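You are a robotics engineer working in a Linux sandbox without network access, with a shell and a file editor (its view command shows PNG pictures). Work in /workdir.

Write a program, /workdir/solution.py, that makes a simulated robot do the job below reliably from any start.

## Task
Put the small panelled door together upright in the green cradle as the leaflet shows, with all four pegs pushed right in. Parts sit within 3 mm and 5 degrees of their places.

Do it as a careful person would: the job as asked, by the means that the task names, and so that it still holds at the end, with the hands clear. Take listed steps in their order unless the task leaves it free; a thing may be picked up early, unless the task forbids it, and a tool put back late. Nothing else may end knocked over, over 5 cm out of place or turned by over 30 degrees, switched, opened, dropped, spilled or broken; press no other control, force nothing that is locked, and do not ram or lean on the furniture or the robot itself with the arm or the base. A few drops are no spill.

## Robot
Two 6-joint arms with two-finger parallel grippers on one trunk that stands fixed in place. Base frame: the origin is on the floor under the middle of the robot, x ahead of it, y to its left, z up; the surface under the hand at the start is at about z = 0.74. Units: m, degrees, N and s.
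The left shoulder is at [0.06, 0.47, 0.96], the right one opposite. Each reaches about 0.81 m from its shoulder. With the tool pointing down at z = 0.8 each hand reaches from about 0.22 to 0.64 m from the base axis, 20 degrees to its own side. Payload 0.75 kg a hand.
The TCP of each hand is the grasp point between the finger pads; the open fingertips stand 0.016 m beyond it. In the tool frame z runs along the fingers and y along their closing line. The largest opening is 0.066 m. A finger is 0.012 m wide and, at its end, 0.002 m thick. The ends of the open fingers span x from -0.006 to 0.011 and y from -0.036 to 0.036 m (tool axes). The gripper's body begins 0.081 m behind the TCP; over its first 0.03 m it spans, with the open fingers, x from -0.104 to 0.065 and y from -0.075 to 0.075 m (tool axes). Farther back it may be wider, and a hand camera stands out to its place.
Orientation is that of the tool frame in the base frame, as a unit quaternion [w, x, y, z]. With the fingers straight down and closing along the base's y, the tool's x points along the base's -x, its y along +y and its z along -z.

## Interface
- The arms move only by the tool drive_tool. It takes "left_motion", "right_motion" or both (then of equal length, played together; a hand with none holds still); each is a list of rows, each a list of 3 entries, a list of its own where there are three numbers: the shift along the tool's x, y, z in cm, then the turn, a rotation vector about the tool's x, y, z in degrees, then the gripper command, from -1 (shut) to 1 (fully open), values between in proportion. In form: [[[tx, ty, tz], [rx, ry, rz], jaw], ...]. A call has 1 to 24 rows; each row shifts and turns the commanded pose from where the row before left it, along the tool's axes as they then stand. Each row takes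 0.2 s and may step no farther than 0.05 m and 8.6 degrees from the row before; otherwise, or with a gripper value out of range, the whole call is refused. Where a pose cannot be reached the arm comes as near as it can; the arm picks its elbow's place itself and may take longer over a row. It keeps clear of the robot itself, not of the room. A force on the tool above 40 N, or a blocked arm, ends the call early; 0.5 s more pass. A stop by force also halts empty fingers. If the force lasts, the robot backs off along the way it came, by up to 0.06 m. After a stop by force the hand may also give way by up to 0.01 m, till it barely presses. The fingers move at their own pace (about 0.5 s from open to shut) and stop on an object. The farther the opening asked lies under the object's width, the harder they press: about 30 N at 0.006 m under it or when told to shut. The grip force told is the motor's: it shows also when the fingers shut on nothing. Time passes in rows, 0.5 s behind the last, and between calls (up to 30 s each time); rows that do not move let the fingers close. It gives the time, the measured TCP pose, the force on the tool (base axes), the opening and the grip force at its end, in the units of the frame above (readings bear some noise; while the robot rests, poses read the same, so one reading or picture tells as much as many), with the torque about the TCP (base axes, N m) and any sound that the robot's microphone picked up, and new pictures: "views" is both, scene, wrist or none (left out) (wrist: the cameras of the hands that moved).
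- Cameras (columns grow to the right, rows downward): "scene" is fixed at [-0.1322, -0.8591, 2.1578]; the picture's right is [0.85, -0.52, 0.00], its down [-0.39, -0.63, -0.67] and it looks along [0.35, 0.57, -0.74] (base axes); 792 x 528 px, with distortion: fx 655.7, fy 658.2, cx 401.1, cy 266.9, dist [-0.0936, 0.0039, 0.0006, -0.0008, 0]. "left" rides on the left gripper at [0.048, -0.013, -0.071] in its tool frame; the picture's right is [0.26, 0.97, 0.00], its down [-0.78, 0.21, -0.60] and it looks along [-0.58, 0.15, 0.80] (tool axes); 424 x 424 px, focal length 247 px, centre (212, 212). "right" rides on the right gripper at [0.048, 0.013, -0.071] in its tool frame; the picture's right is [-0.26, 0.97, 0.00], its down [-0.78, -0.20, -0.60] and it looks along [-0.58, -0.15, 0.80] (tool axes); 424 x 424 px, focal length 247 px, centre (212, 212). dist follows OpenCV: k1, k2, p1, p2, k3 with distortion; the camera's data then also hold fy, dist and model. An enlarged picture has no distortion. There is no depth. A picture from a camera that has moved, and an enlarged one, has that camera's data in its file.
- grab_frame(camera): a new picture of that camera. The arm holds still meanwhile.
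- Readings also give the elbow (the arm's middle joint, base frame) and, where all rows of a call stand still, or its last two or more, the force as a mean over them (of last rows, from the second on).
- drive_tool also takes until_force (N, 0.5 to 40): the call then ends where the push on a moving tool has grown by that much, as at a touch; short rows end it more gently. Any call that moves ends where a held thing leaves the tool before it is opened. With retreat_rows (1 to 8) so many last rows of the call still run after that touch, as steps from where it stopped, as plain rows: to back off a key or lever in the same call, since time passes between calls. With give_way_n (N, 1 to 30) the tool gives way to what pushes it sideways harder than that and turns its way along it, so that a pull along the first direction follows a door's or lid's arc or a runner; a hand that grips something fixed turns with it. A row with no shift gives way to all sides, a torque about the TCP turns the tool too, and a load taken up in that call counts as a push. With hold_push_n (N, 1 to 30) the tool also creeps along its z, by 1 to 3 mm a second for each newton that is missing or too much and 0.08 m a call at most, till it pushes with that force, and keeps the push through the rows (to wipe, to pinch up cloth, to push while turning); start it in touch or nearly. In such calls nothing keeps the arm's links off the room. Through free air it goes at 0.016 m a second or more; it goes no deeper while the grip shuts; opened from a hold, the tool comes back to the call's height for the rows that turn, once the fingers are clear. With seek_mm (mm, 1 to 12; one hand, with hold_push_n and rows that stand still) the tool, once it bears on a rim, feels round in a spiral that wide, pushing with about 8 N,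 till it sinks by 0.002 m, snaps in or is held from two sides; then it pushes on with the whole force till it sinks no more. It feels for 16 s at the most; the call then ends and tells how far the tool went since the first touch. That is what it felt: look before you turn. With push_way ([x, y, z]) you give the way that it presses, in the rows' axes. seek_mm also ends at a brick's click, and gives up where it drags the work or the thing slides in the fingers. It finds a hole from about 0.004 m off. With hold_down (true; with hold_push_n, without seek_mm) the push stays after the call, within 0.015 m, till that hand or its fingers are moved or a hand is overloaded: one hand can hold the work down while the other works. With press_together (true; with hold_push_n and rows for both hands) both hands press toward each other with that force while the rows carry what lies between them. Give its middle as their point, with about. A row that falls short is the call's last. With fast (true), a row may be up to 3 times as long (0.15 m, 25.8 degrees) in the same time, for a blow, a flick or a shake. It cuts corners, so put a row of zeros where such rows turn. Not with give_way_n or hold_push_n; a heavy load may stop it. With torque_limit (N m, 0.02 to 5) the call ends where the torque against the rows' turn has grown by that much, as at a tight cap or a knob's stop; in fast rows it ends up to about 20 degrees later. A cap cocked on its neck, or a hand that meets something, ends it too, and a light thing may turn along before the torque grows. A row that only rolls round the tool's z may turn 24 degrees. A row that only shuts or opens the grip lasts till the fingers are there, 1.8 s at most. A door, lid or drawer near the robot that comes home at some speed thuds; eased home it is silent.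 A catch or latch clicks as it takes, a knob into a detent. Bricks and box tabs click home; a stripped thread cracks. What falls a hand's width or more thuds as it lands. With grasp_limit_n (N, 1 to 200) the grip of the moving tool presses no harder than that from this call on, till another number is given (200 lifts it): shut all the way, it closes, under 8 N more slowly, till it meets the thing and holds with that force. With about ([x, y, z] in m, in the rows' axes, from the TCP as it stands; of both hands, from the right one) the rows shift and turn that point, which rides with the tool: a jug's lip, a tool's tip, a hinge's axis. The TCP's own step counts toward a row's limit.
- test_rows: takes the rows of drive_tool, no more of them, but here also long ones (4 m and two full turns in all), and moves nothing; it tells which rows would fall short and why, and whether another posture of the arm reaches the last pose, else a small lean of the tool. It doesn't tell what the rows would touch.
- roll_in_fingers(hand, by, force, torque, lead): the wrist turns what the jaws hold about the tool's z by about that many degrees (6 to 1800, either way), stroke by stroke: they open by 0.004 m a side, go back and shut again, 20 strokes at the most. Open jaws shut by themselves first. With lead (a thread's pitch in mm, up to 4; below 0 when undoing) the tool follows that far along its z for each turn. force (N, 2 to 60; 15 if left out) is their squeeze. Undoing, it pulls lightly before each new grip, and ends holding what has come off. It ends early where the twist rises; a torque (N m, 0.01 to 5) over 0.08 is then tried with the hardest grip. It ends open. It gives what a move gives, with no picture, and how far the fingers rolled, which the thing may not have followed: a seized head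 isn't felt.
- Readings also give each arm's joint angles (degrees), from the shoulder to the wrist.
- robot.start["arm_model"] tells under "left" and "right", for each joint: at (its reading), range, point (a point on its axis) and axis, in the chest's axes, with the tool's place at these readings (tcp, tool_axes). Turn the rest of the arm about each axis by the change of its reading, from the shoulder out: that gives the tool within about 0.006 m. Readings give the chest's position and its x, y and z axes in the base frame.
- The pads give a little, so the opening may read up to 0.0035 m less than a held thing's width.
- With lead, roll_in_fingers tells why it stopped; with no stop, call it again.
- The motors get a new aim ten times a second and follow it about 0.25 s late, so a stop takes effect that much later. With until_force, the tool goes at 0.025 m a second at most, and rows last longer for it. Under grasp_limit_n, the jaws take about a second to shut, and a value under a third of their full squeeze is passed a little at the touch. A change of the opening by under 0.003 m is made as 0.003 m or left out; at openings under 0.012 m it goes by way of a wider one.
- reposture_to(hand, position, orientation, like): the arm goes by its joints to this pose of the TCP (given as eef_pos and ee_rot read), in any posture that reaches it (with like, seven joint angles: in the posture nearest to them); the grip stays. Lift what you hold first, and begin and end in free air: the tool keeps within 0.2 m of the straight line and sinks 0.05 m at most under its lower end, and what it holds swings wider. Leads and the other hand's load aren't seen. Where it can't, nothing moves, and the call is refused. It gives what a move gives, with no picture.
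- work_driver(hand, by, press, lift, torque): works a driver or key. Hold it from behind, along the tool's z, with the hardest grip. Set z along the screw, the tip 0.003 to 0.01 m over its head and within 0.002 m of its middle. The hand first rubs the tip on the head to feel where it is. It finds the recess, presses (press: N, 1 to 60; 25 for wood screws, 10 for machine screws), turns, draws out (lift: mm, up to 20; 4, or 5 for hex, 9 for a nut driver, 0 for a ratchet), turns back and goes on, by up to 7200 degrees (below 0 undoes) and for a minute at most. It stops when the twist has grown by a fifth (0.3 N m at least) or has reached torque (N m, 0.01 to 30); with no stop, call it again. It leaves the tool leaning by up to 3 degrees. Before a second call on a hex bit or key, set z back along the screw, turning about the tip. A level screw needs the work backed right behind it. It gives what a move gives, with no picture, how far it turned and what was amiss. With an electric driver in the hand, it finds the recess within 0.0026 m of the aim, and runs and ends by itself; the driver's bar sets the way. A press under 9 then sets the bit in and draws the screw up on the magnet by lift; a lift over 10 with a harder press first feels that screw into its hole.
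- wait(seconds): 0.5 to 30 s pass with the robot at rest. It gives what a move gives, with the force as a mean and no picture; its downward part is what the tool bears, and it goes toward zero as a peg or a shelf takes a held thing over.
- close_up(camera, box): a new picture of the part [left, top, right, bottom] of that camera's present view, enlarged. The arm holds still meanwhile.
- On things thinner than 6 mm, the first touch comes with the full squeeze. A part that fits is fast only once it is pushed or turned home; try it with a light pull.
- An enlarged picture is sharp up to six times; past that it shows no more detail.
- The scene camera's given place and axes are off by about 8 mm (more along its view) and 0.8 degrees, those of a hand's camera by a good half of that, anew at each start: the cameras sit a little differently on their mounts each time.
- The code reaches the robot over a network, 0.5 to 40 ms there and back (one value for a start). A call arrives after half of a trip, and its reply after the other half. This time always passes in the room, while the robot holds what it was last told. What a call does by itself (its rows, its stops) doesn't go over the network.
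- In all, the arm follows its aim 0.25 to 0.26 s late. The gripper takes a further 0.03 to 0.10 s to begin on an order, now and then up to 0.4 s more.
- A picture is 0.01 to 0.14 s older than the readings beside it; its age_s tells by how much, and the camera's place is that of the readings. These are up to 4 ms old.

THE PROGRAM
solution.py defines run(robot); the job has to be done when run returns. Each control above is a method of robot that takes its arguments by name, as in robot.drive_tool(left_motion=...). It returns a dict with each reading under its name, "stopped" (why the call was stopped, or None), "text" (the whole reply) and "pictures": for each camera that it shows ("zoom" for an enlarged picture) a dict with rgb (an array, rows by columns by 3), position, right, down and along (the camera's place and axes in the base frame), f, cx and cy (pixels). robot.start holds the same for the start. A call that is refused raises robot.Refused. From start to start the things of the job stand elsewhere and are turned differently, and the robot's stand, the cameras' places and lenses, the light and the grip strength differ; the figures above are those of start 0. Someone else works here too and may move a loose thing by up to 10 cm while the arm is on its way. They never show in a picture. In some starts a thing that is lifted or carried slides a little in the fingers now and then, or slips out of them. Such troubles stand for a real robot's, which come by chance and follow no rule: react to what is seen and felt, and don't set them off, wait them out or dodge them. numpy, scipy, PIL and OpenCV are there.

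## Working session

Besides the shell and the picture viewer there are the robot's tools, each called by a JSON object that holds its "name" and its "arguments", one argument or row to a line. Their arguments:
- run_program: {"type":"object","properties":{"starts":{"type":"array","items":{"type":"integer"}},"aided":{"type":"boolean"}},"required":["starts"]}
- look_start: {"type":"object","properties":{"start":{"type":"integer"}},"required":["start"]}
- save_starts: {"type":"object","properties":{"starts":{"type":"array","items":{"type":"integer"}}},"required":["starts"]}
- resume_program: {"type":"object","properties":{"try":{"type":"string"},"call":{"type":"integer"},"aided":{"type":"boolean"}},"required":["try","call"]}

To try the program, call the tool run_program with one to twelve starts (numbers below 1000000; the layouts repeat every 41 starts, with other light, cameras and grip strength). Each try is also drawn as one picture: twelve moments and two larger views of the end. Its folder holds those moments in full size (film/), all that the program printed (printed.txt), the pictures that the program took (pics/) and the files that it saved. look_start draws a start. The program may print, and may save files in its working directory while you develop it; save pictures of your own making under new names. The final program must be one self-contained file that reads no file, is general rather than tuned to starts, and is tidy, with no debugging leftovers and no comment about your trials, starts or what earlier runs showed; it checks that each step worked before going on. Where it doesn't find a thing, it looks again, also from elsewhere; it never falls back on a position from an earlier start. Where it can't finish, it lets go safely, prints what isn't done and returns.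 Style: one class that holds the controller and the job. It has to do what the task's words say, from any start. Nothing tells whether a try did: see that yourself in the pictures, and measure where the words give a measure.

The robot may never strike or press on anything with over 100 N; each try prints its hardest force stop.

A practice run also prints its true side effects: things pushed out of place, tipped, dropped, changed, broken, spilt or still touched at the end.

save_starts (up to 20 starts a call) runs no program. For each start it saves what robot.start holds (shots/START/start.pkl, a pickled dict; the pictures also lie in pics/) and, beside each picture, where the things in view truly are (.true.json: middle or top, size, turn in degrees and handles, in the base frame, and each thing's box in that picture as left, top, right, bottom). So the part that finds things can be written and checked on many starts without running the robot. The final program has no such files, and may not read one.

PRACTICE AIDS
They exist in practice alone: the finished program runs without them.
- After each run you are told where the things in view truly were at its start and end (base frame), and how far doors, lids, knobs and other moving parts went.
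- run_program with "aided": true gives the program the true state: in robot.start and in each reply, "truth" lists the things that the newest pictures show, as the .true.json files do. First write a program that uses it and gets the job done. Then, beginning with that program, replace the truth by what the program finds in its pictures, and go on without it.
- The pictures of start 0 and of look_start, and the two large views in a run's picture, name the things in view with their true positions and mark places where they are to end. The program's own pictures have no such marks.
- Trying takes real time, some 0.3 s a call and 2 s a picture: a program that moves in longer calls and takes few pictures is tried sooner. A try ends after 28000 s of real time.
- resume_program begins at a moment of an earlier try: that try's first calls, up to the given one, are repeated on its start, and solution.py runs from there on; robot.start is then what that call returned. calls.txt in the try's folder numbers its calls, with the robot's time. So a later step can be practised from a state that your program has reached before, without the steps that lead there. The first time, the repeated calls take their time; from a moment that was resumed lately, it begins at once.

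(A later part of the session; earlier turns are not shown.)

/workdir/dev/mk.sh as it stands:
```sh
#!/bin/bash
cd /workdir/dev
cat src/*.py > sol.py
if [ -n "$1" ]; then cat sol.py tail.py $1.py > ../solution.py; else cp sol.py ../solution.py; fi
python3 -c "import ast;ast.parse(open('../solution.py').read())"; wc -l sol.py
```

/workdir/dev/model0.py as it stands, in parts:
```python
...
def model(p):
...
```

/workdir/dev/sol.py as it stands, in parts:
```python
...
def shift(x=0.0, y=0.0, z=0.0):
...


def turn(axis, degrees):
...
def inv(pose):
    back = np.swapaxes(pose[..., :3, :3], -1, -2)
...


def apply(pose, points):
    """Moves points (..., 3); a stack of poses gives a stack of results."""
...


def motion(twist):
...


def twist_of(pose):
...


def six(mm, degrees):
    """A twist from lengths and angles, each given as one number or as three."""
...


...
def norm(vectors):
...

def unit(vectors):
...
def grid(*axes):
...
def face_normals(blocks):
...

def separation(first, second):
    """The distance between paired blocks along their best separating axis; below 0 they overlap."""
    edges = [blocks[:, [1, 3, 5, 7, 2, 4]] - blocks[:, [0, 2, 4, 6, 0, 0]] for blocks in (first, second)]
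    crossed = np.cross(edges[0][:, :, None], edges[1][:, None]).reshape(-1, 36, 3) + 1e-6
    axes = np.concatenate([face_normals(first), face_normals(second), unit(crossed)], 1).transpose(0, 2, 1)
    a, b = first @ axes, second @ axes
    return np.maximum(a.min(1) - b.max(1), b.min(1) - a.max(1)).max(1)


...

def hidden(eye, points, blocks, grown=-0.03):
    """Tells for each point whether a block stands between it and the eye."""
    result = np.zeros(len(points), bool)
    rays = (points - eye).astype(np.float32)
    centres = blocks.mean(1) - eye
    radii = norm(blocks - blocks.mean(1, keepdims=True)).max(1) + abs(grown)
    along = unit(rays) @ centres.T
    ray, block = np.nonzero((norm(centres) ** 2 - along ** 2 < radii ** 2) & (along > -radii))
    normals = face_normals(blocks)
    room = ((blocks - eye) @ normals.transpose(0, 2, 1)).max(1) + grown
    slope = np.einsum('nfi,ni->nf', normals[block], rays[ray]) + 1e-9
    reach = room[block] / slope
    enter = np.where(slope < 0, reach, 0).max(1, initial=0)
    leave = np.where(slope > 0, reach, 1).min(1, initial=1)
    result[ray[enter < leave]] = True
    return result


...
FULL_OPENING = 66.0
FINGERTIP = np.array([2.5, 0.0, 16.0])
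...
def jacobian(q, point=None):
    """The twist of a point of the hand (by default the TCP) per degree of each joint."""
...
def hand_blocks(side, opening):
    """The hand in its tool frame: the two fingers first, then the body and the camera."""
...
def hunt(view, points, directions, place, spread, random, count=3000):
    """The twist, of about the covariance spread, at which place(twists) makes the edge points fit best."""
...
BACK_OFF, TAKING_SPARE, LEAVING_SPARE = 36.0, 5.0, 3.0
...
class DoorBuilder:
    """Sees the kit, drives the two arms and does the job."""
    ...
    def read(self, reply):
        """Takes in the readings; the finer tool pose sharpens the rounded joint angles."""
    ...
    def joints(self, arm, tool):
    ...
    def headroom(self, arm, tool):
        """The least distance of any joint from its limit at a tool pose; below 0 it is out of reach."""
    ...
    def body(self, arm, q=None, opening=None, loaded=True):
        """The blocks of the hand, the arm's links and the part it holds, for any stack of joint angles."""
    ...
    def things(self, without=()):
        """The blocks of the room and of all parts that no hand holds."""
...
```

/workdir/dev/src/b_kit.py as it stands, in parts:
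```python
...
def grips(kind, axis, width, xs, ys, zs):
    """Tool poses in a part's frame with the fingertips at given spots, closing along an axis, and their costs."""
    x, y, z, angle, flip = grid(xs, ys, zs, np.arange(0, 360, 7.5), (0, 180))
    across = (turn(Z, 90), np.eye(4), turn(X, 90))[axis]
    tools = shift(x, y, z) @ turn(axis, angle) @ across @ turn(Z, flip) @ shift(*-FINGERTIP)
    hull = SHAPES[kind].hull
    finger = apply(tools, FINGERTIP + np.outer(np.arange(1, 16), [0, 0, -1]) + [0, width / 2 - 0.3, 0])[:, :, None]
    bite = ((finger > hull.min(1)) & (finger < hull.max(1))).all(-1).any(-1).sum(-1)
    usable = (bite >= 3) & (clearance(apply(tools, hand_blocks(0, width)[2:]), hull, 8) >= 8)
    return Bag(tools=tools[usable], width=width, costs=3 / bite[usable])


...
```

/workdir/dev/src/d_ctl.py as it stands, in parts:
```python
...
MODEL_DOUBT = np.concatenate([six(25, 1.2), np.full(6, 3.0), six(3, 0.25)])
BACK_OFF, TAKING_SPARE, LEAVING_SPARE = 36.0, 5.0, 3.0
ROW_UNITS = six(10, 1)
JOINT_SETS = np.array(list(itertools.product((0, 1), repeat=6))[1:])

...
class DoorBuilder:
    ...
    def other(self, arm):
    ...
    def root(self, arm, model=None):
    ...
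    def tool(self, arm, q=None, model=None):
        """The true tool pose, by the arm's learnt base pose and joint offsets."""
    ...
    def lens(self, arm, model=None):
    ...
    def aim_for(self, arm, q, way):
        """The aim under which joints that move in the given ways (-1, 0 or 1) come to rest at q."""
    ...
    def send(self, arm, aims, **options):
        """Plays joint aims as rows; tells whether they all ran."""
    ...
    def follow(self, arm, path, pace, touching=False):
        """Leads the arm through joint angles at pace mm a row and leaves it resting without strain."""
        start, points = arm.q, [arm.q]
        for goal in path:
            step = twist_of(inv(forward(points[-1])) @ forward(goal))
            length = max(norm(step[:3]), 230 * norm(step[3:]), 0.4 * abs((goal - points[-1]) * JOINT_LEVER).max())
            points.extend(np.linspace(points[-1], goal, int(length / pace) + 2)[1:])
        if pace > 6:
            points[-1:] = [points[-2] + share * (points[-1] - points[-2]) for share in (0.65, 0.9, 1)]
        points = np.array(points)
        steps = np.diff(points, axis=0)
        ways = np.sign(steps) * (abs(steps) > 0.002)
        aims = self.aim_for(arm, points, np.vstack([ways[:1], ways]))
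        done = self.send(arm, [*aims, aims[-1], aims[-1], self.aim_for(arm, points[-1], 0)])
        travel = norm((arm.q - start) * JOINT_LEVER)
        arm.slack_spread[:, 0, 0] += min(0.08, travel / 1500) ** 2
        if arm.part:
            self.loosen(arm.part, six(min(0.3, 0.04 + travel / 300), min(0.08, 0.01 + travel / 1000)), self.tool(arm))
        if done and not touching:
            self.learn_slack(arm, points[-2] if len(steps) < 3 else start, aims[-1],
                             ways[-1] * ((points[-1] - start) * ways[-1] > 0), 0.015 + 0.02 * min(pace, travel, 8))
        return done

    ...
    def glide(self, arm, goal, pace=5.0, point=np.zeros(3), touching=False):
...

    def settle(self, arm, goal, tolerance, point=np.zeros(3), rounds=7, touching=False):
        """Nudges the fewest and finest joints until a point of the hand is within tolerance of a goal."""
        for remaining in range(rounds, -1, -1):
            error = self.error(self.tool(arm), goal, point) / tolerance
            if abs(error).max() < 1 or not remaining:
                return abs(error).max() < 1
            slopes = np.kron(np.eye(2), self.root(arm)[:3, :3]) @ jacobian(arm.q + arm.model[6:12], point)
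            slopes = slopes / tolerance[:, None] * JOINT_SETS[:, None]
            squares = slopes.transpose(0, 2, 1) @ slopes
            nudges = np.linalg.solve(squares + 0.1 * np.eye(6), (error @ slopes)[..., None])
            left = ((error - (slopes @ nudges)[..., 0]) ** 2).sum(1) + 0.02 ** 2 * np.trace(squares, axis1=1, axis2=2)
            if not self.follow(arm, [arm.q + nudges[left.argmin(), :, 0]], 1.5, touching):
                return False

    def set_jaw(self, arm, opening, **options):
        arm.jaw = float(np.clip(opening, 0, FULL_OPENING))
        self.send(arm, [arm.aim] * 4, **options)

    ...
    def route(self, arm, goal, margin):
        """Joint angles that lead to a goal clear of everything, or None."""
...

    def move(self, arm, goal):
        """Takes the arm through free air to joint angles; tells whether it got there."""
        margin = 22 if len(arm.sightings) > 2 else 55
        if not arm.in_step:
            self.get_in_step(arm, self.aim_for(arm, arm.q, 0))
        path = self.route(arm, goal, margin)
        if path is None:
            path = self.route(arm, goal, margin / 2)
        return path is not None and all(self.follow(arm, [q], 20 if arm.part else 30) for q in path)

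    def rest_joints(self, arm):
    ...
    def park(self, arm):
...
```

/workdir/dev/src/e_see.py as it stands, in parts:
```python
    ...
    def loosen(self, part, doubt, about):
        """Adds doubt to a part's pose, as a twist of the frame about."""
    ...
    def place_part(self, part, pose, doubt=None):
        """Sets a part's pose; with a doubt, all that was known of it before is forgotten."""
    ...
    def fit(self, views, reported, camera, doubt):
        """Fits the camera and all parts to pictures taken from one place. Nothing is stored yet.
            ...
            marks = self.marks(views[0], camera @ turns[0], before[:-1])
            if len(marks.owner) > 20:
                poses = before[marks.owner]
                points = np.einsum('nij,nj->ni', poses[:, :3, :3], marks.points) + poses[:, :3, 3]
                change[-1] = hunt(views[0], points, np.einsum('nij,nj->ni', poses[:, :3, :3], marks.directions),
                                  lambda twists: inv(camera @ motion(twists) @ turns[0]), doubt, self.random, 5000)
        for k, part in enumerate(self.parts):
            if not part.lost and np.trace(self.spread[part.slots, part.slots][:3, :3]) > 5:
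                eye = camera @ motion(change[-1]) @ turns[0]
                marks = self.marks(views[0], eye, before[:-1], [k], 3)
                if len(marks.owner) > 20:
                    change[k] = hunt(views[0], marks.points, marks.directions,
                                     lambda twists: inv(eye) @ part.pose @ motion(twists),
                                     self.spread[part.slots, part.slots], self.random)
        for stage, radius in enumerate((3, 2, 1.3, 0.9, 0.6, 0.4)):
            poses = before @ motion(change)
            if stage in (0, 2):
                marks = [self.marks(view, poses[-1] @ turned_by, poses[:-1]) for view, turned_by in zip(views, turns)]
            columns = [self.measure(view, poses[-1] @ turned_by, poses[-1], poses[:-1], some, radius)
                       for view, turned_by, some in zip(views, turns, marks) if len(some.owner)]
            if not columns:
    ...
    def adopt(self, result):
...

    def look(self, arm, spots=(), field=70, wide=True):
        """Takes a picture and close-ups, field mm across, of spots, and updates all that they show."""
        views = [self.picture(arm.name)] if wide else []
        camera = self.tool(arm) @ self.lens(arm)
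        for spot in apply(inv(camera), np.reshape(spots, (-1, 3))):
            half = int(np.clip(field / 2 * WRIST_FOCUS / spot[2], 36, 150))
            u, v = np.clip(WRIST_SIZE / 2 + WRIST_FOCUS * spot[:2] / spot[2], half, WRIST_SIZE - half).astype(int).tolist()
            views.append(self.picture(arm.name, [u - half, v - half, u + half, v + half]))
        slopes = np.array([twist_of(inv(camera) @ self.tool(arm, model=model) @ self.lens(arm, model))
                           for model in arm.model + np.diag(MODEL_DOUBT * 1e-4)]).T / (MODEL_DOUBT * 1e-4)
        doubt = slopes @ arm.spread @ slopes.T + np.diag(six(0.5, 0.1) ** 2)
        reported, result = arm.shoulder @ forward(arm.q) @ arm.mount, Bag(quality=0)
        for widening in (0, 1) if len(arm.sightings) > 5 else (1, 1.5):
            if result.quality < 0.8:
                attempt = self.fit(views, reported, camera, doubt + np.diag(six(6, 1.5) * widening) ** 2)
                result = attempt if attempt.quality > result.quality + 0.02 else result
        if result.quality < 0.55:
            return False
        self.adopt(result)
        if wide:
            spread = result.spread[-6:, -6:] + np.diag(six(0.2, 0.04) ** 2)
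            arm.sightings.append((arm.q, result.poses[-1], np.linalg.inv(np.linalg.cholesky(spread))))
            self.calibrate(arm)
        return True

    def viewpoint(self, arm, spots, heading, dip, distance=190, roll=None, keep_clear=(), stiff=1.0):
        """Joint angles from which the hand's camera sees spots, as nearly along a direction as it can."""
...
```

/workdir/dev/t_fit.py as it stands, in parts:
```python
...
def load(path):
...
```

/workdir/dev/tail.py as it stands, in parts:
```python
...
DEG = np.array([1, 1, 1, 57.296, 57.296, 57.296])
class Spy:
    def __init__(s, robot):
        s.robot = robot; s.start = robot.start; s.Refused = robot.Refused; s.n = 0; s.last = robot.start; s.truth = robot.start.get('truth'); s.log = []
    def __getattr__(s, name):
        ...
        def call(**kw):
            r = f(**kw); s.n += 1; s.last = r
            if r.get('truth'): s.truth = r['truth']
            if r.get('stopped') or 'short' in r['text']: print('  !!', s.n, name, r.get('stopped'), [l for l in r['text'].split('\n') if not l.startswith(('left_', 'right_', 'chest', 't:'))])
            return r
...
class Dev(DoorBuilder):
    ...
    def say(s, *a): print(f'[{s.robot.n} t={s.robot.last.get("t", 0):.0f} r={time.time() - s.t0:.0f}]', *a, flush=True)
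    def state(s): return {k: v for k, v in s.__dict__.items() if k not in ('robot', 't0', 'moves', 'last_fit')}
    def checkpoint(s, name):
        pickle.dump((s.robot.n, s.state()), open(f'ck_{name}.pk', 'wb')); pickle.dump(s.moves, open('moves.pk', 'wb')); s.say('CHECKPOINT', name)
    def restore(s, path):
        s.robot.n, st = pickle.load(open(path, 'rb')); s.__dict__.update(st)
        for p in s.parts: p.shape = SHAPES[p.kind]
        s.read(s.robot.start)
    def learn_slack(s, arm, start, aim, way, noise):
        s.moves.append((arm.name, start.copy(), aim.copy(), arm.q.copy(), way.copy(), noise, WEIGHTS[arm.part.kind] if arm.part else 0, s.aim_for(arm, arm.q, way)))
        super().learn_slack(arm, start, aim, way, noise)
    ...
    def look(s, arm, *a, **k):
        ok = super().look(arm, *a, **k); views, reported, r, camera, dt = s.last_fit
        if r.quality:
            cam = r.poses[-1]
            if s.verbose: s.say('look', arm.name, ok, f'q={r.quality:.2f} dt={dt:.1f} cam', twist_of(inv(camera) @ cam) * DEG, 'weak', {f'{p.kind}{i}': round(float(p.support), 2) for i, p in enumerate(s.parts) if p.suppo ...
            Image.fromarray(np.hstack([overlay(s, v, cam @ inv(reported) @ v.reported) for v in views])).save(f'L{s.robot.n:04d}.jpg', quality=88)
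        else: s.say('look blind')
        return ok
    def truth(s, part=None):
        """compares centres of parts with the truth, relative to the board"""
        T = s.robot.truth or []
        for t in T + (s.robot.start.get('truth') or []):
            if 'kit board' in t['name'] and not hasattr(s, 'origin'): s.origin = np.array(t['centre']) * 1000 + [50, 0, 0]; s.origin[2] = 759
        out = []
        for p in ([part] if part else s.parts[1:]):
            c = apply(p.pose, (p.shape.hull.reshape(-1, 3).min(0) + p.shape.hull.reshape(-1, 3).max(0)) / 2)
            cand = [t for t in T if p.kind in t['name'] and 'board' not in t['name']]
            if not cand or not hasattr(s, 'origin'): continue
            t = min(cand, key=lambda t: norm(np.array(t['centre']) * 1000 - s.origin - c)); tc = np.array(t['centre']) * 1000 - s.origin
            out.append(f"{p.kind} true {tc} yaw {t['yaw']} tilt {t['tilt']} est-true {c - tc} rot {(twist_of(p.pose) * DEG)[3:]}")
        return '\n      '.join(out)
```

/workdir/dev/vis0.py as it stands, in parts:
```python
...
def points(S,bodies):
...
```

```bash
cd /workdir/dev; python3 - <<'EOF'
p='src/a_geo.py'; s=open(p).read()
a=s.index("def separation("); b=s.index("def hidden(")
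s=s[:a]+'''def separation(first, second, axes):
    """The distance between paired blocks along the best of their given axes; below 0 they overlap."""
    a, b = (np.ascontiguousarray((blocks @ axes.transpose(0, 2, 1)).transpose(1, 0, 2)) for blocks in (first, second))
    return np.maximum(a.min(0) - b.max(0), b.min(0) - a.max(0)).max(1)


def clearance(moving, fixed, enough):
    """For each set of moving blocks (n, m, 8, 3), the gap to the fixed ones, between 0 and enough."""
    corners = np.ascontiguousarray(moving.transpose(2, 3, 0, 1))
    low, high = corners.min(0)[..., None], corners.max(0)[..., None]
    rough = np.maximum(low - fixed.max(1).T[:, None, None], fixed.min(1).T[:, None, None] - high).max(0)
    gaps = np.full(len(moving), float(enough))
    n, m, k = np.nonzero(rough < enough)
    order = np.argsort(rough[n, m, k])
    for some in np.array_split(order, len(order) // 1500 + 1):
        some = some[np.maximum(rough[n[some], m[some], k[some]], 0) < gaps[n[some]]]
        first, second = moving[n[some], m[some]], fixed[k[some]]
        gap = separation(first, second, np.concatenate([face_normals(first), face_normals(second)], 1))
        close = gap < gaps[n[some]]
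        edges = [blocks[:, [1, 3, 5, 7, 2, 4]] - blocks[:, [0, 2, 4, 6, 0, 0]] for blocks in (first[close], second[close])]
        crossed = unit(np.cross(edges[0][:, :, None], edges[1][:, None, [0, 4, 5]]).reshape(-1, 18, 3) + 1e-6)
        gap[close] = np.maximum(gap[close], separation(first[close], second[close], crossed))
        np.minimum.at(gaps, n[some], np.maximum(gap, 0))
    return gaps


'''+s[b:]
open(p,'w').write(s)
p='src/b_kit.py'; s=open(p).read()
a=s.index("    finger = apply(tools, FINGERTIP +")
s=s[:a]+'''    pad = grid(np.arange(-2, 8, 1.5), [width / 2 - 0.3], np.arange(15.5, 5, -1.5)).T
    pad = apply(tools, pad)[:, :, None]
    covered = ((pad > hull.min(1)) & (pad < hull.max(1))).all(-1).any(-1).sum(-1)
    usable = (covered >= 8) & (clearance(apply(tools, hand_blocks(0, width)[2:]), hull, 8) >= 8)
    return Bag(tools=tools[usable], width=width, costs=12 / covered[usable])


ALONG_RAIL = (-45, -30, -15, 0, 15, 30, 45)
GRIPS = {
    'bottom rail': [grips('bottom rail', X, 20, [0], ALONG_RAIL, (12, 24, 36, 39)),
                    grips('bottom rail', Z, 44, (-7, 7), (-30, 0, 30), [22])],
    'top rail': [grips('top rail', X, 20, [0], ALONG_RAIL, (9, 18, 27)),
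                 grips('top rail', Z, 36, (-7, 7), (-30, 0, 30), [18])],
    'stile': [grips('stile', X, 20, [0], (-8, 0, 8), range(55, 175, 20)),
              grips('stile', Y, 35.8, (-8, 8), [0], range(55, 175, 20))],
    'muntin': [grips('muntin', X, 20, [0], [0], range(45, 135, 20)),
               grips('muntin', Y, 30, (-8, 8), [0], range(45, 135, 20))],
    'panel': [grips('panel', X, 6.5, [0], (-10, 0, 10), (45, 65, 85, 105, 125, 138)),
              grips('panel', Y, 44.7, (-5, -3, 3, 5), [0], (45, 73, 100, 120, 132, 143, 145))],
    'peg': [grips('peg', Y, 14, (-2, 0, 2), [0], (20, 23))],
}
'''
open(p,'w').write(s)
EOF
cat > src/g_plan.py <<'EOF'

    # ------------------------------------------------------------ choosing a grip

    @staticmethod
    def twins(part):
        """The turns after which a part looks the same."""
        return turn(Z, np.arange(0, 360, 20 if part.kind == 'peg' else 180))

    def rate(self, arm, part, tools, width, strokes, spare):
        """The costs of taking or leaving a part with given tool poses; infinite where that can't be done.

        The part must be able to make the strokes from there, and the fingers to open by spare on each side.
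        """
        costs, some, fixed = np.zeros(len(tools)), np.arange(len(tools)), self.things([part])
        room, gaps = np.full(len(tools), np.inf), np.full(len(tools), 8.0)
        stations = [(np.eye(4), shift(z=-back), width + 2 * spare) for back in (0, BACK_OFF / 2, BACK_OFF)]
        stations += [(stroke, np.eye(4), width) for stroke in strokes]
        for stroke, back, _ in stations:
            room[some] = np.minimum(room[some], self.headroom(arm, stroke @ tools[some] @ back))
            some = some[room[some] > 1]
        q = self.joints(arm, tools[some])
        costs[some] = 4 / (room[some] + 1) + abs(q[:, 3]) / 200 + (q[:, 5] / 200) ** 2
        for stroke, back, opening in stations:
            blocks = self.body(arm, self.joints(arm, stroke @ tools[some] @ back), opening, False)[:, :-1]
            gaps[some] = np.minimum(gaps[some], clearance(blocks, fixed, 8))
            some = some[gaps[some] > 0.8]
        return np.where((room > 1) & (gaps > 0.8), costs + 3 / (gaps + 0.5), np.inf)

    def rate_grips(self, arm, part, poses, strokes, spare, extra=0.0):
        """For every grip of a part: its cost at the best of some poses of the part, and that pose's number."""
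        costs = np.concatenate([
            self.rate(arm, part, (poses[:, None] @ family.tools).reshape(-1, 4, 4), family.width, strokes, spare)
            .reshape(len(poses), -1) for family in GRIPS[part.kind]], 1) + np.reshape(extra, (-1, 1))
        return costs.min(0), costs.argmin(0)

    def rate_taking(self, arm, part):
        twins = self.twins(part) if part.kind == 'peg' else np.eye(4)[None]
        costs, best = self.rate_grips(arm, part, part.pose @ twins, [shift(z=self.lift_height(part))], TAKING_SPARE)
        return costs, twins[best]

    def rate_leaving(self, arm, part, step):
        way = step.seat() @ np.array(step.way)
        lifts, twins = grid(step.releases, range(len(self.twins(part))))
        twins = self.twins(part)[twins.astype(int)]
        costs, best = self.rate_grips(arm, part, way[-1] @ shift(z=lifts) @ twins, way[:-1] @ inv(way[-1]),
                                      LEAVING_SPARE, lifts / 4)
        tips = apply(twins[best] @ np.concatenate([family.tools for family in GRIPS[part.kind]]), FINGERTIP)
        costs += np.concatenate([family.costs + (0 if step.width in (None, family.width) else np.inf)
                                 for family in GRIPS[part.kind]])
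        return costs + (norm(tips[:, :2]) / 35) ** 2 + abs(tips[:, Z]) / 60, twins[best], lifts[best]

    def lift_height(self, part):
        """How far a part must rise to be free of its rack or its joints."""
        corners = apply(part.pose, part.shape.hull)
        heights = np.arange(0, 200, 4.0)
        gaps = clearance(apply(shift(z=heights), corners), self.things([part]), 6)
        return heights[np.argmax(gaps >= 6)] + 4
EOF
cat > t_plan.py <<'EOF'
import sys
exec(open('/workdir/dev/sol.py').read()); exec(open('/workdir/dev/tail.py').read())
st = pickle.load(open('/workdir/shots/0/start.pkl', 'rb'))
print({k: [len(f.tools) for f in v] for k, v in GRIPS.items()})
for cx, cy in ((520, 20), (520, 120), (470, 20), (570, 70)):
    d = DoorBuilder(Bag(start=st)); d.base = inv(shift(cx, cy, 759)); P = d.parts
    print('LAYOUT', cx, cy)
    def S(k, seat, hover, releases, width=None): return Bag(part=P[k], seat=lambda: seat, way=[shift(z=hover), shift(z=hover / 2), np.eye(4)], releases=releases, width=width)
    def D(k, s):
        lean = shift(0, -22.35 * s, 0) @ turn(X, 8.5 * s) @ shift(0, 22.35 * s, 0)
        return Bag(part=P[k], seat=lambda: shift(0, 75 * s, 71), way=[shift(0, -20 * s, 15), shift(0, -20 * s, 0), lean], releases=(0,), width=44.7)
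    peg = lambda y, z: shift(6, y, z) @ turn(Y, -90)
    steps = [S(2, shift(z=36), 14, (0, 2, 4, 6)), S(4, shift(0, -107, 36), 50, (0, 3)), S(5, shift(0, 107, 36), 50, (0, 3)),
             S(14, peg(-107, 58), 22, (4, 7)), S(13, peg(107, 58), 22, (4, 7)), S(6, shift(z=71.6), 14, (0, 2)),
             D(7, -1), D(10, 1), S(8, shift(0, -29, 71), 145, (4, 5, 6, 7), 44.7), S(9, shift(0, 29, 71), 145, (4, 5, 6, 7), 44.7),
             S(3, shift(z=210), 42, (0, 3)), S(12, peg(-107, 228), 22, (4, 7)), S(11, peg(107, 228), 22, (4, 7))]
    for step in steps:
        part = step.part; tools = np.concatenate([f.tools for f in GRIPS[part.kind]]); widths = np.concatenate([[f.width] * len(f.tools) for f in GRIPS[part.kind]])
        if part.kind in sys.argv[1:]:
          print(part.kind, step.seat()[:3, 3], 'lift', d.lift_height(part))
          for arm in d.arms:
            t = time.time(); a, poses = d.rate_taking(arm, part); b, twins, lifts = d.rate_leaving(arm, part, step)
            out = f'   {arm.name:5s} take {np.isfinite(a).sum()} leave {np.isfinite(b).sum()} both {np.isfinite(a + b).sum()} {time.time() - t:.1f}s'
            c = a + b if np.isfinite(a + b).any() else b
            if np.isfinite(c).any():
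                k = c.argmin(); T = step.seat() @ step.way[-1] @ shift(z=lifts[k]) @ twins[k] @ tools[k]
                out += f' cost {a[k]:.1f}+{b[k]:.1f} w={widths[k]} tip {apply(T, FINGERTIP)} dir {T[:3, 2]} rel {lifts[k]} q {d.joints(arm, T).round()}'
            print(out)
        part.pose = step.seat()
EOF
./mk.sh; time python3 t_plan.py panel
```

```text
1007 sol.py
{'bottom rail': [1110, 300], 'top rail': [936, 300], 'stile': [922, 678], 'muntin': [332, 669], 'panel': [1084, 1110], 'peg': [576]}
LAYOUT 520 20
panel [  0. -75.  71.] lift 36.0
   left  take 0 leave 90 both 0 0.2s cost inf+4.7 w=44.7 tip [  3.   -53.62 215.73] dir [ 0.97 -0.04 -0.26] rel 0.0 q [-63.  50.  56.  82.  58.  72.]
   right take 524 leave 90 both 45 0.4s cost 1.1+4.7 w=44.7 tip [  3.   -53.62 215.73] dir [ 0.97 -0.04 -0.26] rel 0.0 q [ 60.  40.  75. -87.  59. -79.]
panel [ 0. 75. 71.] lift 36.0
   left  take 0 leave 90 both 0 0.2s cost inf+4.6 w=44.7 tip [  3.    53.62 215.73] dir [ 0.97  0.04 -0.26] rel 0.0 q [-58.  34.  86.  91.  57.  73.]
   right take 572 leave 0 both 0 0.2s
panel [  0. -29.  71.] lift 36.0
   left  take 0 leave 4 both 0 0.8s cost inf+8.8 w=44.7 tip [  3. -29. 223.] dir [ 0.92 -0.   -0.38] rel 7.0 q [-61.  45.  58.  71.  59.  88.]
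   right take 795 leave 8 both 4 0.7s cost 1.3+8.1 w=44.7 tip [  3. -29. 223.] dir [ 0.92  0.   -0.38] rel 7.0 q [ 60.  41.  65. -73.  57. -85.]
panel [ 0. 29. 71.] lift 36.0
   left  take 0 leave 24 both 0 0.6s cost inf+7.7 w=44.7 tip [  3.  29. 223.] dir [ 0.79  0.   -0.61] rel 7.0 q [-55.  34.  67.  52.  56. -77.]
   right take 623 leave 0 both 0 0.3s
LAYOUT 520 120
panel [  0. -75.  71.] lift 36.0
   left  take 0 leave 90 both 0 0.2s cost inf+4.6 w=44.7 tip [  3.   -53.62 215.73] dir [ 0.97 -0.04 -0.26] rel 0.0 q [-57.  33.  88.  94.  53.  54.]
   right take 471 leave 30 both 15 0.2s cost 1.1+5.9 w=44.7 tip [  3.   -53.62 215.73] dir [ 0.99 -0.02 -0.13] rel 0.0 q [ 65.  65.  32. -85.  66. -95.]
panel [ 0. 75. 71.] lift 36.0
   left  take 0 leave 90 both 0 0.2s cost inf+4.6 w=44.7 tip [  3.    53.62 215.73] dir [ 0.97  0.04 -0.26] rel 0.0 q [-50.  21. 108. 103.  52.  60.]
   right take 465 leave 0 both 0 0.1s
panel [  0. -29.  71.] lift 36.0
   left  take 0 leave 32 both 0 1.1s cost inf+7.3 w=44.7 tip [  3. -29. 223.] dir [ 0.71  0.   -0.71] rel 7.0 q [-51.  29.  72.  42.  55. -68.]
   right take 788 leave 0 both 0 0.3s
panel [ 0. 29. 71.] lift 36.0
   left  take 0 leave 44 both 0 0.6s cost inf+7.1 w=44.7 tip [  3.  29. 223.] dir [ 0.61  0.   -0.79] rel 7.0 q [-44.  22.  79.  31.  54. -57.]
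   right take 502 leave 0 both 0 0.2s
LAYOUT 470 20
panel [  0. -75.  71.] lift 36.0
   left  take 0 leave 90 both 0 0.2s cost inf+4.6 w=44.7 tip [  3.   -53.62 215.73] dir [ 0.97 -0.04 -0.26] rel 0.0 q [-68.  45.  65.  83.  62.  66.]
   right take 525 leave 90 both 41 0.3s cost 1.1+4.6 w=44.7 tip [  3.   -53.62 215.73] dir [ 0.97 -0.04 -0.26] rel 0.0 q [ 65.  36.  82. -87.  64. -75.]
panel [ 0. 75. 71.] lift 36.0
   left  take 0 leave 90 both 0 0.3s cost inf+4.6 w=44.7 tip [  3.    53.62 215.73] dir [ 0.97  0.04 -0.26] rel 0.0 q [-63.  30.  93.  90.  62.  69.]
   right take 642 leave 78 both 2 0.3s cost 2.7+5.5 w=44.7 tip [  3.    53.32 217.71] dir [ 0.92  0.06 -0.38] rel 0.0 q [ 68.  53.  45. -69.  64. -84.]
panel [  0. -29.  71.] lift 36.0
   left  take 0 leave 16 both 0 0.5s cost inf+8.0 w=44.7 tip [  3. -29. 223.] dir [ 0.92 -0.   -0.38] rel 7.0 q [-66.  40.  68.  73.  62.  82.]
   right take 814 leave 20 both 10 0.7s cost 1.4+7.8 w=44.7 tip [  5. -29. 223.] dir [ 0.87  0.   -0.5 ] rel 7.0 q [ 64.  36.  70. -64.  60. -89.]
panel [ 0. 29. 71.] lift 36.0
   left  take 0 leave 32 both 0 0.6s cost inf+7.4 w=44.7 tip [  3.  29. 223.] dir [ 0.71  0.   -0.71] rel 7.0 q [-58.  30.  71.  44.  60. -74.]
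   right take 707 leave 0 both 0 0.5s
LAYOUT 570 70
panel [  0. -75.  71.] lift 36.0
   left  take 0 leave 90 both 0 0.2s cost inf+4.7 w=44.7 tip [  3.   -53.62 215.73] dir [ 0.97 -0.04 -0.26] rel 0.0 q [-56.  46.  64.  86.  51.  68.]
   right take 455 leave 78 both 39 0.2s cost 1.1+4.9 w=44.7 tip [  3.   -53.62 215.73] dir [ 0.97 -0.04 -0.26] rel 0.0 q [ 58.  57.  42. -78.  60. -97.]
panel [ 0. 75. 71.] lift 36.0
   left  take 0 leave 90 both 0 0.2s cost inf+4.6 w=44.7 tip [  3.    53.62 215.73] dir [ 0.97  0.04 -0.26] rel 0.0 q [-49.  32.  89.  97.  50.  70.]
   right take 368 leave 0 both 0 0.1s
panel [  0. -29.  71.] lift 36.0
   left  take 0 leave 8 both 0 0.4s cost inf+8.1 w=44.7 tip [  3. -29. 223.] dir [ 0.92 -0.   -0.38] rel 7.0 q [-54.  41.  65.  74.  51.  87.]
   right take 739 leave 0 both 0 0.2s
panel [ 0. 29. 71.] lift 36.0
   left  take 0 leave 24 both 0 0.6s cost inf+7.5 w=44.7 tip [  3.  29. 223.] dir [ 0.79 -0.   -0.61] rel 7.0 q [-47.  33.  70.  51.  49. -72.]
   right take 425 leave 0 both 0 0.2s
real	0m13.813s
user	0m11.061s
sys	0m2.671s
```

```bash
cd /workdir/dev; cat >> src/g_plan.py <<'EOF'

    def plan(self, part, step):
        """Chooses who takes a part and who fits it, with which grips, and where it changes hands."""
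        tools = np.concatenate([family.tools for family in GRIPS[part.kind]])
        widths = np.concatenate([[family.width] * len(family.tools) for family in GRIPS[part.kind]])
        taking = [self.rate_taking(arm, part) for arm in self.arms]
        leaving = [self.rate_leaving(arm, part, step) for arm in self.arms]
        plans = []
        for arm, (take, first), (leave, last, lift) in zip(self.arms, taking, leaving):
            k = np.argmin(take + leave)
            plans.append(Bag(cost=take[k] + leave[k], holds=[(arm, first[k] @ tools[k], widths[k])], meeting=None,
                             twin=last[k] @ inv(first[k]), lift=lift[k]))
        for giver, (take, _), (leave, last, lift) in zip(self.arms, taking, leaving[::-1]):
            if part.kind != 'peg' and take.min() + leave.min() + HANDOVER_COST < min(plan.cost for plan in plans):
                cost, i, j, meeting = self.plan_meeting(giver, part, tools, widths, take, leave)
                plans.append(Bag(cost=cost + HANDOVER_COST, meeting=meeting, twin=last[j], lift=lift[j],
                                 holds=[(giver, tools[i], widths[i]), (self.other(giver), tools[j], widths[j])]))
        best = min(plans, key=lambda plan: plan.cost)
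        return best if np.isfinite(best.cost) else None

    def plan_meeting(self, giver, part, tools, widths, take, leave):
        """The cheapest pair of grips that two hands can have on a part at once, and a pose to meet at."""
        taker, middle = self.other(giver), part.shape.hull.reshape(-1, 3).mean(0)
        take = take + np.concatenate([family.costs for family in GRIPS[part.kind]])
        givers, takers = (np.argsort(costs)[:min(count, np.isfinite(costs).sum())] for costs, count in ((take, 700), (leave, 16)))

        def hands(arm, some):
            blocks = np.array([hand_blocks(arm.side, width + 2 * TAKING_SPARE) for width in widths[some]])
            return np.concatenate([np.einsum('nij,nbcj->nbci', poses[:, :3, :3], blocks) + poses[:, None, None, :3, 3]
                                   for poses in (tools[some], tools[some] @ shift(z=-BACK_OFF))], 1)

        giving = hands(giver, givers)
        gaps = np.array([clearance(giving, taking, 40) for taking in hands(taker, takers)]).T
        pairs = np.where(gaps > 12, take[givers, None] + leave[takers] + 60 / (gaps + 1), np.inf)
        keep = np.argsort(pairs.min(1))[:120]
        givers, pairs, count = givers[keep], pairs[keep], 500
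        places = apply(self.base, self.random.normal((330, 0, 1020), (35, 40, 40), (count, 3)))
        leans = self.random.normal(0, 18, (2, count))
        meetings = (shift(*places.T) @ turn(X, leans[0]) @ turn(Y, leans[1])
                    @ turn(Z, self.random.uniform(0, 360, count)) @ shift(*-middle))
        strain = []
        for arm, some in ((giver, givers), (taker, takers)):
            poses = meetings @ tools[some, None]
            room = np.minimum(self.headroom(arm, poses), self.headroom(arm, poses @ shift(z=-60)))
            strain.append(np.where(room > 3, 12 / np.maximum(room, 1) + abs(self.joints(arm, poses)[..., 5]) / 300, np.inf))
        costs = pairs[..., None] + strain[0][:, None] + strain[1] + norm(leans.T) / 60
        for i, j, k in zip(*np.unravel_index(np.argsort(costs, None)[:200], costs.shape)):
            bodies = [self.body(arm, self.joints(arm, meetings[k] @ tools[n] @ shift(z=np.array([0, -60]))), widths[n] + 10, False)
                      for arm, n in ((giver, givers[i]), (taker, takers[j]))]
            if (clearance(bodies[0], bodies[1][0], 12).min() >= 12
                    and clearance(np.concatenate(bodies), self.things([part]), 25).min() >= 25):
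                return costs[i, j, k], givers[i], takers[j], meetings[k]
        return np.inf, 0, 0, None
EOF
cat > src/h_hand.py <<'EOF'

    # ------------------------------------------------------------ taking, handing over and letting go

    def stand_off(self, arm, tool, width, part):
        """Goes to a place in front of a grip, as far back and with the fingers as wide open as there is room for."""
        narrow, fixed = width + 2 * TAKING_SPARE, self.things([part])
        for back, opening in ((70, FULL_OPENING), (45, FULL_OPENING), (60, narrow), (BACK_OFF, narrow)):
            tools = tool @ shift(z=np.linspace(-back, -BACK_OFF, 3))
            q = self.joints(arm, tools)
            if (self.headroom(arm, tools).min() > 1 and clearance(self.body(arm, q, narrow), fixed, 4).min() >= 4
                    and clearance(self.body(arm, q[:1], opening), self.things(), 10)[0] >= 10):
                break
        self.set_jaw(arm, opening)
        return self.move(arm, q[0])

    def take(self, arm, part, grip, width):
        """Looks at a part, closes in and shuts the fingers on it; tells whether they hold it."""
        if not self.stand_off(arm, part.pose @ grip, width, part):
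            return False
        if not self.look(arm, focus=part) or not self.is_seen(part):
            return False
        self.set_jaw(arm, width + 2 * TAKING_SPARE)
        goal = part.pose @ grip
        for back, pace in ((BACK_OFF * 0.7, 8), (0, 3)):
            self.glide(arm, goal @ shift(z=-back), pace)
            self.settle(arm, goal @ shift(z=-back), six(1.5 if back else 0.8, 0.6), FINGERTIP, 2 if back else 4)
        tips = self.tool(arm) @ shift(*FINGERTIP)
        self.set_jaw(arm, 0)
        if not width - 3.5 < arm.opening < width + 1.5:
            self.back_off(arm, width + 2 * TAKING_SPARE)
            self.loosen(part, six(4, 3), part.pose)
            return False
        misfit = twist_of(inv(tips) @ goal @ shift(*FINGERTIP)) * [1, 0, 1, 0, 1, 0]
        if part.arm:
            part.arm.part = None
        part.arm, arm.part, arm.width = arm, part, width
        self.place_part(part, self.tool(arm) @ shift(*FINGERTIP) @ motion(misfit) @ shift(*-FINGERTIP) @ inv(grip), six(1e-2, 1e-2))
        self.loosen(part, six((0.8, 0.4, 0.8), (0.8, 0.8, 0.6)), tips)
        return True

    def back_off(self, arm, opening):
        self.set_jaw(arm, opening)
        self.glide(arm, self.tool(arm) @ shift(z=-BACK_OFF), 3)

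    def let_go(self, arm):
        part, arm.part = arm.part, None
        part.arm = None
        self.back_off(arm, arm.width + 2 * LEAVING_SPARE)

    def fetch(self, part, plan):
        """Brings a part into the hand that is to fit it; tells whether that worked."""
        arm, height = plan.holds[0][0], self.lift_height(part)
        if not self.take(arm, part, *plan.holds[0][1:]):
            return False
        self.glide(arm, shift(z=height) @ self.tool(arm), 3, touching=True)
        if plan.meeting is not None:
            taker, grip, width = plan.holds[1]
            if not self.move(arm, self.joints(arm, plan.meeting @ inv(arm.grip))) or not self.take(taker, part, grip, width):
                return False
            self.back_off(arm, arm.width + 2 * TAKING_SPARE)
            self.park(arm)
        return True

    # ------------------------------------------------------------ fitting

    def is_seen(self, part):
        return part.support is not None and part.support > 0.5

    def watch(self, arm, spots, heading, dip, poses):
        """Sends the free hand to where it sees spots and stays clear of the held part going through poses."""
        observer, tools = self.other(arm), np.array(poses) @ inv(arm.grip)
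        swept = self.body(arm, self.joints(arm, np.concatenate([tools, tools[-1:] @ shift(z=-BACK_OFF)])))
        self.set_jaw(observer, FULL_OPENING)
        q = self.viewpoint(observer, spots, -heading * observer.side, dip, keep_clear=list(swept))
        return q is not None and self.move(observer, q)

    def steer(self, arm, pose, lead, tolerance, pace=3.0, rounds=3, touching=False):
        """Leads the held part to a pose, with most care for its point lead."""
        goal, point = pose @ inv(arm.grip), apply(arm.grip, lead)
        if abs(self.error(self.tool(arm), goal, point) / tolerance).max() > 5:
            self.glide(arm, goal, pace, point, touching)
        return self.settle(arm, goal, tolerance, point, rounds, touching)

    def sweep(self, arm, lead, reach, way):
        """Rubs the held part to and fro with the wrist, which has the least friction, while the arm presses on."""
        slopes = self.slopes(arm, apply(arm.grip, lead))[:, 3:]
        weights = 1 / six(np.where(way, 3, 0.3), np.where(way, 0.2, 0.8))
        phase = np.linspace(0, 2 * np.pi, 21)[1:, None]
        wanted = reach * np.sin(phase * self.random.permutation([1, 2, 3])[[0, 1, 2, 2, 2, 2]]) * self.random.choice((-1, 1), 6)
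        turns = np.linalg.lstsq(np.vstack([slopes * weights[:, None], np.eye(3)]),
                                np.vstack([(wanted * weights).T, np.zeros((3, len(phase)))]), rcond=None)[0].T
        turns += np.tanh(turns / 0.05) * arm.slack[3:, 2]
        self.send(arm, arm.aim + np.pad(turns, ((0, 0), (3, 0))))

    def enter(self, arm, rim, lead, reach, way=(0, 0, -1), tries=3):
        """Presses the held part lightly where it would stand on a rim, and feels about until it sinks in."""
        way = np.array(way, float)
        tolerance = six(np.where(way, 1.2, 0.5), 0.4)

        def depth():
            return (apply(arm.part.pose, lead) - apply(rim(), lead)) @ way

        for _ in range(tries):
            self.steer(arm, shift(*-2.5 * way) @ rim(), lead, tolerance)
            self.note('hover', arm, rim(), lead)
            self.nudge(arm, shift(*3.5 * way) @ rim() @ inv(arm.grip), tolerance, apply(arm.grip, lead), True)
            self.note('press', arm, rim(), lead)
            for growth in (0.7, 1, 1.5):
                if depth() < 1.5 and np.any(reach):
                    self.sweep(arm, lead, reach * growth, way)
                    self.note('sweep', arm, rim(), lead)
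            if depth() >= 1.5:
                return True
        return False

    def note(self, *a):
        pass
EOF
python3 - <<'EOF'
p='src/d_ctl.py'; s=open(p).read()
a=s.index("    def settle("); b=s.index("    def set_jaw(")
s=s[:a]+'''    def slopes(self, arm, point):
        """The twist of a point of the hand, in the common axes, per degree of each joint."""
        return np.kron(np.eye(2), self.root(arm)[:3, :3]) @ jacobian(arm.q + arm.model[6:12], point)

    def nudge(self, arm, goal, tolerance, point, touching=False):
        """Moves the fewest and finest joints that bring a point of the hand to a goal close by."""
        error = self.error(self.tool(arm), goal, point) / tolerance
        slopes = self.slopes(arm, point) / tolerance[:, None] * JOINT_SETS[:, None]
        squares = slopes.transpose(0, 2, 1) @ slopes
        nudges = np.linalg.solve(squares + 0.1 * np.eye(6), (error @ slopes)[..., None])
        left = ((error - (slopes @ nudges)[..., 0]) ** 2).sum(1) + 0.03 ** 2 * np.trace(squares, axis1=1, axis2=2)
        return self.follow(arm, [arm.q + nudges[left.argmin(), :, 0]], 1.5, touching)

    def settle(self, arm, goal, tolerance, point=np.zeros(3), rounds=4, touching=False):
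        """Nudges the arm until a point of the hand is within tolerance of a goal; tells whether it is."""
        for remaining in range(rounds, -1, -1):
            if abs(self.error(self.tool(arm), goal, point) / tolerance).max() < 1:
                return True
            if not remaining or not self.nudge(arm, goal, tolerance, point, touching):
                return False

'''+s[b:]
s=s.replace("done = self.send(arm, [*aims, aims[-1], aims[-1], self.aim_for(arm, points[-1], 0)])","done = self.send(arm, [*aims, aims[-1], aims[-1], aims[-1] if touching else self.aim_for(arm, points[-1], 0)])")
s=s.replace("""        arm.jaw = float(np.clip(opening, 0, FULL_OPENING))
        self.send(arm, [arm.aim] * 4, **options)""","""        opening = float(np.clip(opening, 0, FULL_OPENING))
        if opening != arm.jaw:
            arm.jaw = opening
            self.send(arm, [arm.aim] * 4, **options)""")
s=s.replace("""        path = self.route(arm, goal, margin)
        if path is None:
            path = self.route(arm, goal, margin / 2)
""","""        other = self.other(arm)
        in_the_way = clearance(self.body(arm, goal[None]), self.body(other), margin)[0] < margin
        path = None if in_the_way and not other.part else self.route(arm, goal, margin)
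        if path is None and not other.part and give_way:
            self.move(other, self.rest_joints(other), False)
        for share in (1, 0.5):
            path = self.route(arm, goal, margin * share) if path is None else path
""").replace("def move(self, arm, goal):","def move(self, arm, goal, give_way=True):")
s=s.replace("LEAVING_SPARE = 36.0, 5.0, 3.0\n","LEAVING_SPARE = 36.0, 5.0, 3.0\nHANDOVER_COST = 2.0\n")
open(p,'w').write(s)

p='src/e_see.py'; s=open(p).read()
s=s.replace("def look(self, arm, spots=(), field=70, wide=True):","def look(self, arm, spots=(), field=70, wide=True, focus=None):")
s=s.replace("""        if result.quality < 0.55:
            return False
        self.adopt(result)
        if wide:
""","""        number = next((k for k, part in enumerate(self.parts) if part is focus), None)
        if focus and result.quality and result.support[number] < 0.7:
            known = self.spread.copy()
            if focus.arm:
                self.loosen(focus, six((6, 1, 6), (2, 8, 2)), self.tool(focus.arm) @ shift(*FINGERTIP))
            else:
                self.loosen(focus, six(3, 2), focus.pose)
            attempt = self.fit(views, reported, result.poses[-1], doubt)
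            if attempt.quality and attempt.support[number] > max(0.55, result.support[number] + 0.1):
                result = attempt
            self.spread = known
        if result.quality < 0.55:
            return False
        self.adopt(result)
        if wide and result.counts[:2].sum() > 80:
""")
s=s.replace("""                eye = camera @ motion(change[-1]) @ turns[0]
                marks = self.marks(views[0], eye, before[:-1], [k], 3)
                if len(marks.owner) > 20:
                    change[k] = hunt(views[0], marks.points, marks.directions,
""","""                eyes = camera @ motion(change[-1]) @ np.array(turns)
                choices = [(self.marks(view, eye, before[:-1], [k], 3), view, eye) for view, eye in zip(views, eyes)]
                marks, view, eye = max(choices, key=lambda choice: min(len(choice[0].owner), 120))
                if len(marks.owner) > 20:
                    change[k] = hunt(view, marks.points, marks.directions,
""")
open(p,'w').write(s)

p='tail.py'; s=open(p).read()
s=s.replace("    def truth(s, part=None):","""    def note(s, tag, arm, pose, lead):
        s.say('   ', tag, s.error(pose, arm.part.pose, np.array(lead, float)) * DEG, 'F', np.array(s.robot.last[arm.name + '_force']), 'w', round(arm.opening, 1))
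    def plan(s, part, step):
        t = time.time(); p = super().plan(part, step)
        if p is None: s.say('NO PLAN', part.kind)
        else: s.say('plan', part.kind, f'cost {p.cost:.1f} lift {p.lift} dt={time.time() - t:.1f}', [(a.name, w, apply(g, FINGERTIP).round(), g[:3, 2]) for a, g, w in p.holds], None if p.meeting is None else twist_of(p.meeting) * DEG)
        return p
    def move(s, arm, *a, **k):
        ok = super().move(arm, *a, **k)
        if not ok: s.say('MOVE FAILED', arm.name, a, arm.q)
        return ok
    def take(s, arm, part, grip, width):
        ok = super().take(arm, part, grip, width)
        s.say('take', arm.name, part.kind, ok, 'support', part.support, 'opening', arm.opening, ok and twist_of(shift(*-FINGERTIP) @ arm.grip @ grip @ shift(*FINGERTIP)) * DEG)
        return ok
    def truth(s, part=None):""")
s=s.replace("""        ok = super().look(arm, *a, **k); views, reported, r, camera, dt = s.last_fit
        if r.quality:
            cam = r.poses[-1]
            if s.verbose: s.say('look', arm.name, ok, f'q={r.quality:.2f} dt={dt:.1f} cam', twist_of(inv(camera) @ cam) * DEG, 'weak', {f'{p.kind}{i}': round(float(p.support), 2) for i, p in enumerate(s.parts) if p.support is not None and p.support < 0.55})""",
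"""        f = k.get('focus'); was = f and f.pose; t = time.time(); camera = s.tool(arm) @ s.lens(arm)
        ok = super().look(arm, *a, **k); views, reported, r, _, dt = s.last_fit
        if r.quality:
            cam = r.poses[-1]
            if s.verbose: s.say('look', arm.name, ok, f'q={r.quality:.2f} dt={time.time() - t:.1f} cam', twist_of(inv(camera) @ cam) * DEG, 'weak', {f'{p.kind}{i}': round(float(p.support), 2) for i, p in enumerate(s.parts) if p.support is not None and p.support < 0.55},
                                *(['\\n        focus', f.support and round(f.support, 2), s.error(was, f.pose) * DEG, 'sd', np.sqrt(np.diag(s.spread[f.slots, f.slots])) * DEG] if f else []))""")
s=s.replace("""        s.read(s.robot.start)
""","""        s.read(s.robot.start)
    def keep_time(s): s.read(s.robot.wait(seconds=0.5))
""")
s=s.replace("""    def checkpoint(s, name):
""","""    def checkpoint(s, name):
        s.keep_time()
""")
s=s.replace("r = f(**kw); s.n += 1; s.last = r","r = f(**kw); s.n += name not in ('grab_frame', 'close_up'); s.pics += name in ('grab_frame', 'close_up')\n            if 't' in r: s.last = r")
s=s.replace("s.n = 0; s.last","s.n = 0; s.pics = 0; s.last")
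s=s.replace("f'L{s.robot.n:04d}.jpg'","f'L{s.robot.n:04d}_{s.robot.pics}.jpg'")
open(p,'w').write(s)
EOF
head -20 /workdir/runs/014_start0/calls.txt; sed -n 44,62p /workdir/runs/014_start0/calls.txt
```

```text
1 3.4 s drive_tool
2 5.0 s reposture_to
3 8.6 s drive_tool
4 10.5 s reposture_to
5 10.5 s grab_frame
6 16.9 s drive_tool
7 17.0 s grab_frame
8 23.7 s drive_tool
9 23.7 s grab_frame
10 29.8 s drive_tool
11 29.9 s grab_frame
12 35.7 s drive_tool
13 35.8 s grab_frame
14 40.9 s drive_tool
15 42.9 s drive_tool
16 42.9 s grab_frame
17 49.8 s drive_tool
18 50.9 s drive_tool
19 54.3 s drive_tool
20 54.3 s grab_frame
44 127.7 s drive_tool
45 133.0 s drive_tool
46 134.0 s drive_tool
47 139.5 s drive_tool
48 141.4 s drive_tool
49 142.9 s drive_tool
50 146.9 s drive_tool
51 148.4 s drive_tool
52 148.4 s grab_frame
53 148.5 s close_up
54 151.8 s drive_tool
55 153.3 s drive_tool
56 155.0 s drive_tool
57 156.8 s drive_tool
58 158.9 s drive_tool
59 160.5 s drive_tool
60 160.5 s grab_frame
61 160.5 s close_up
62 162.5 s drive_tool
```

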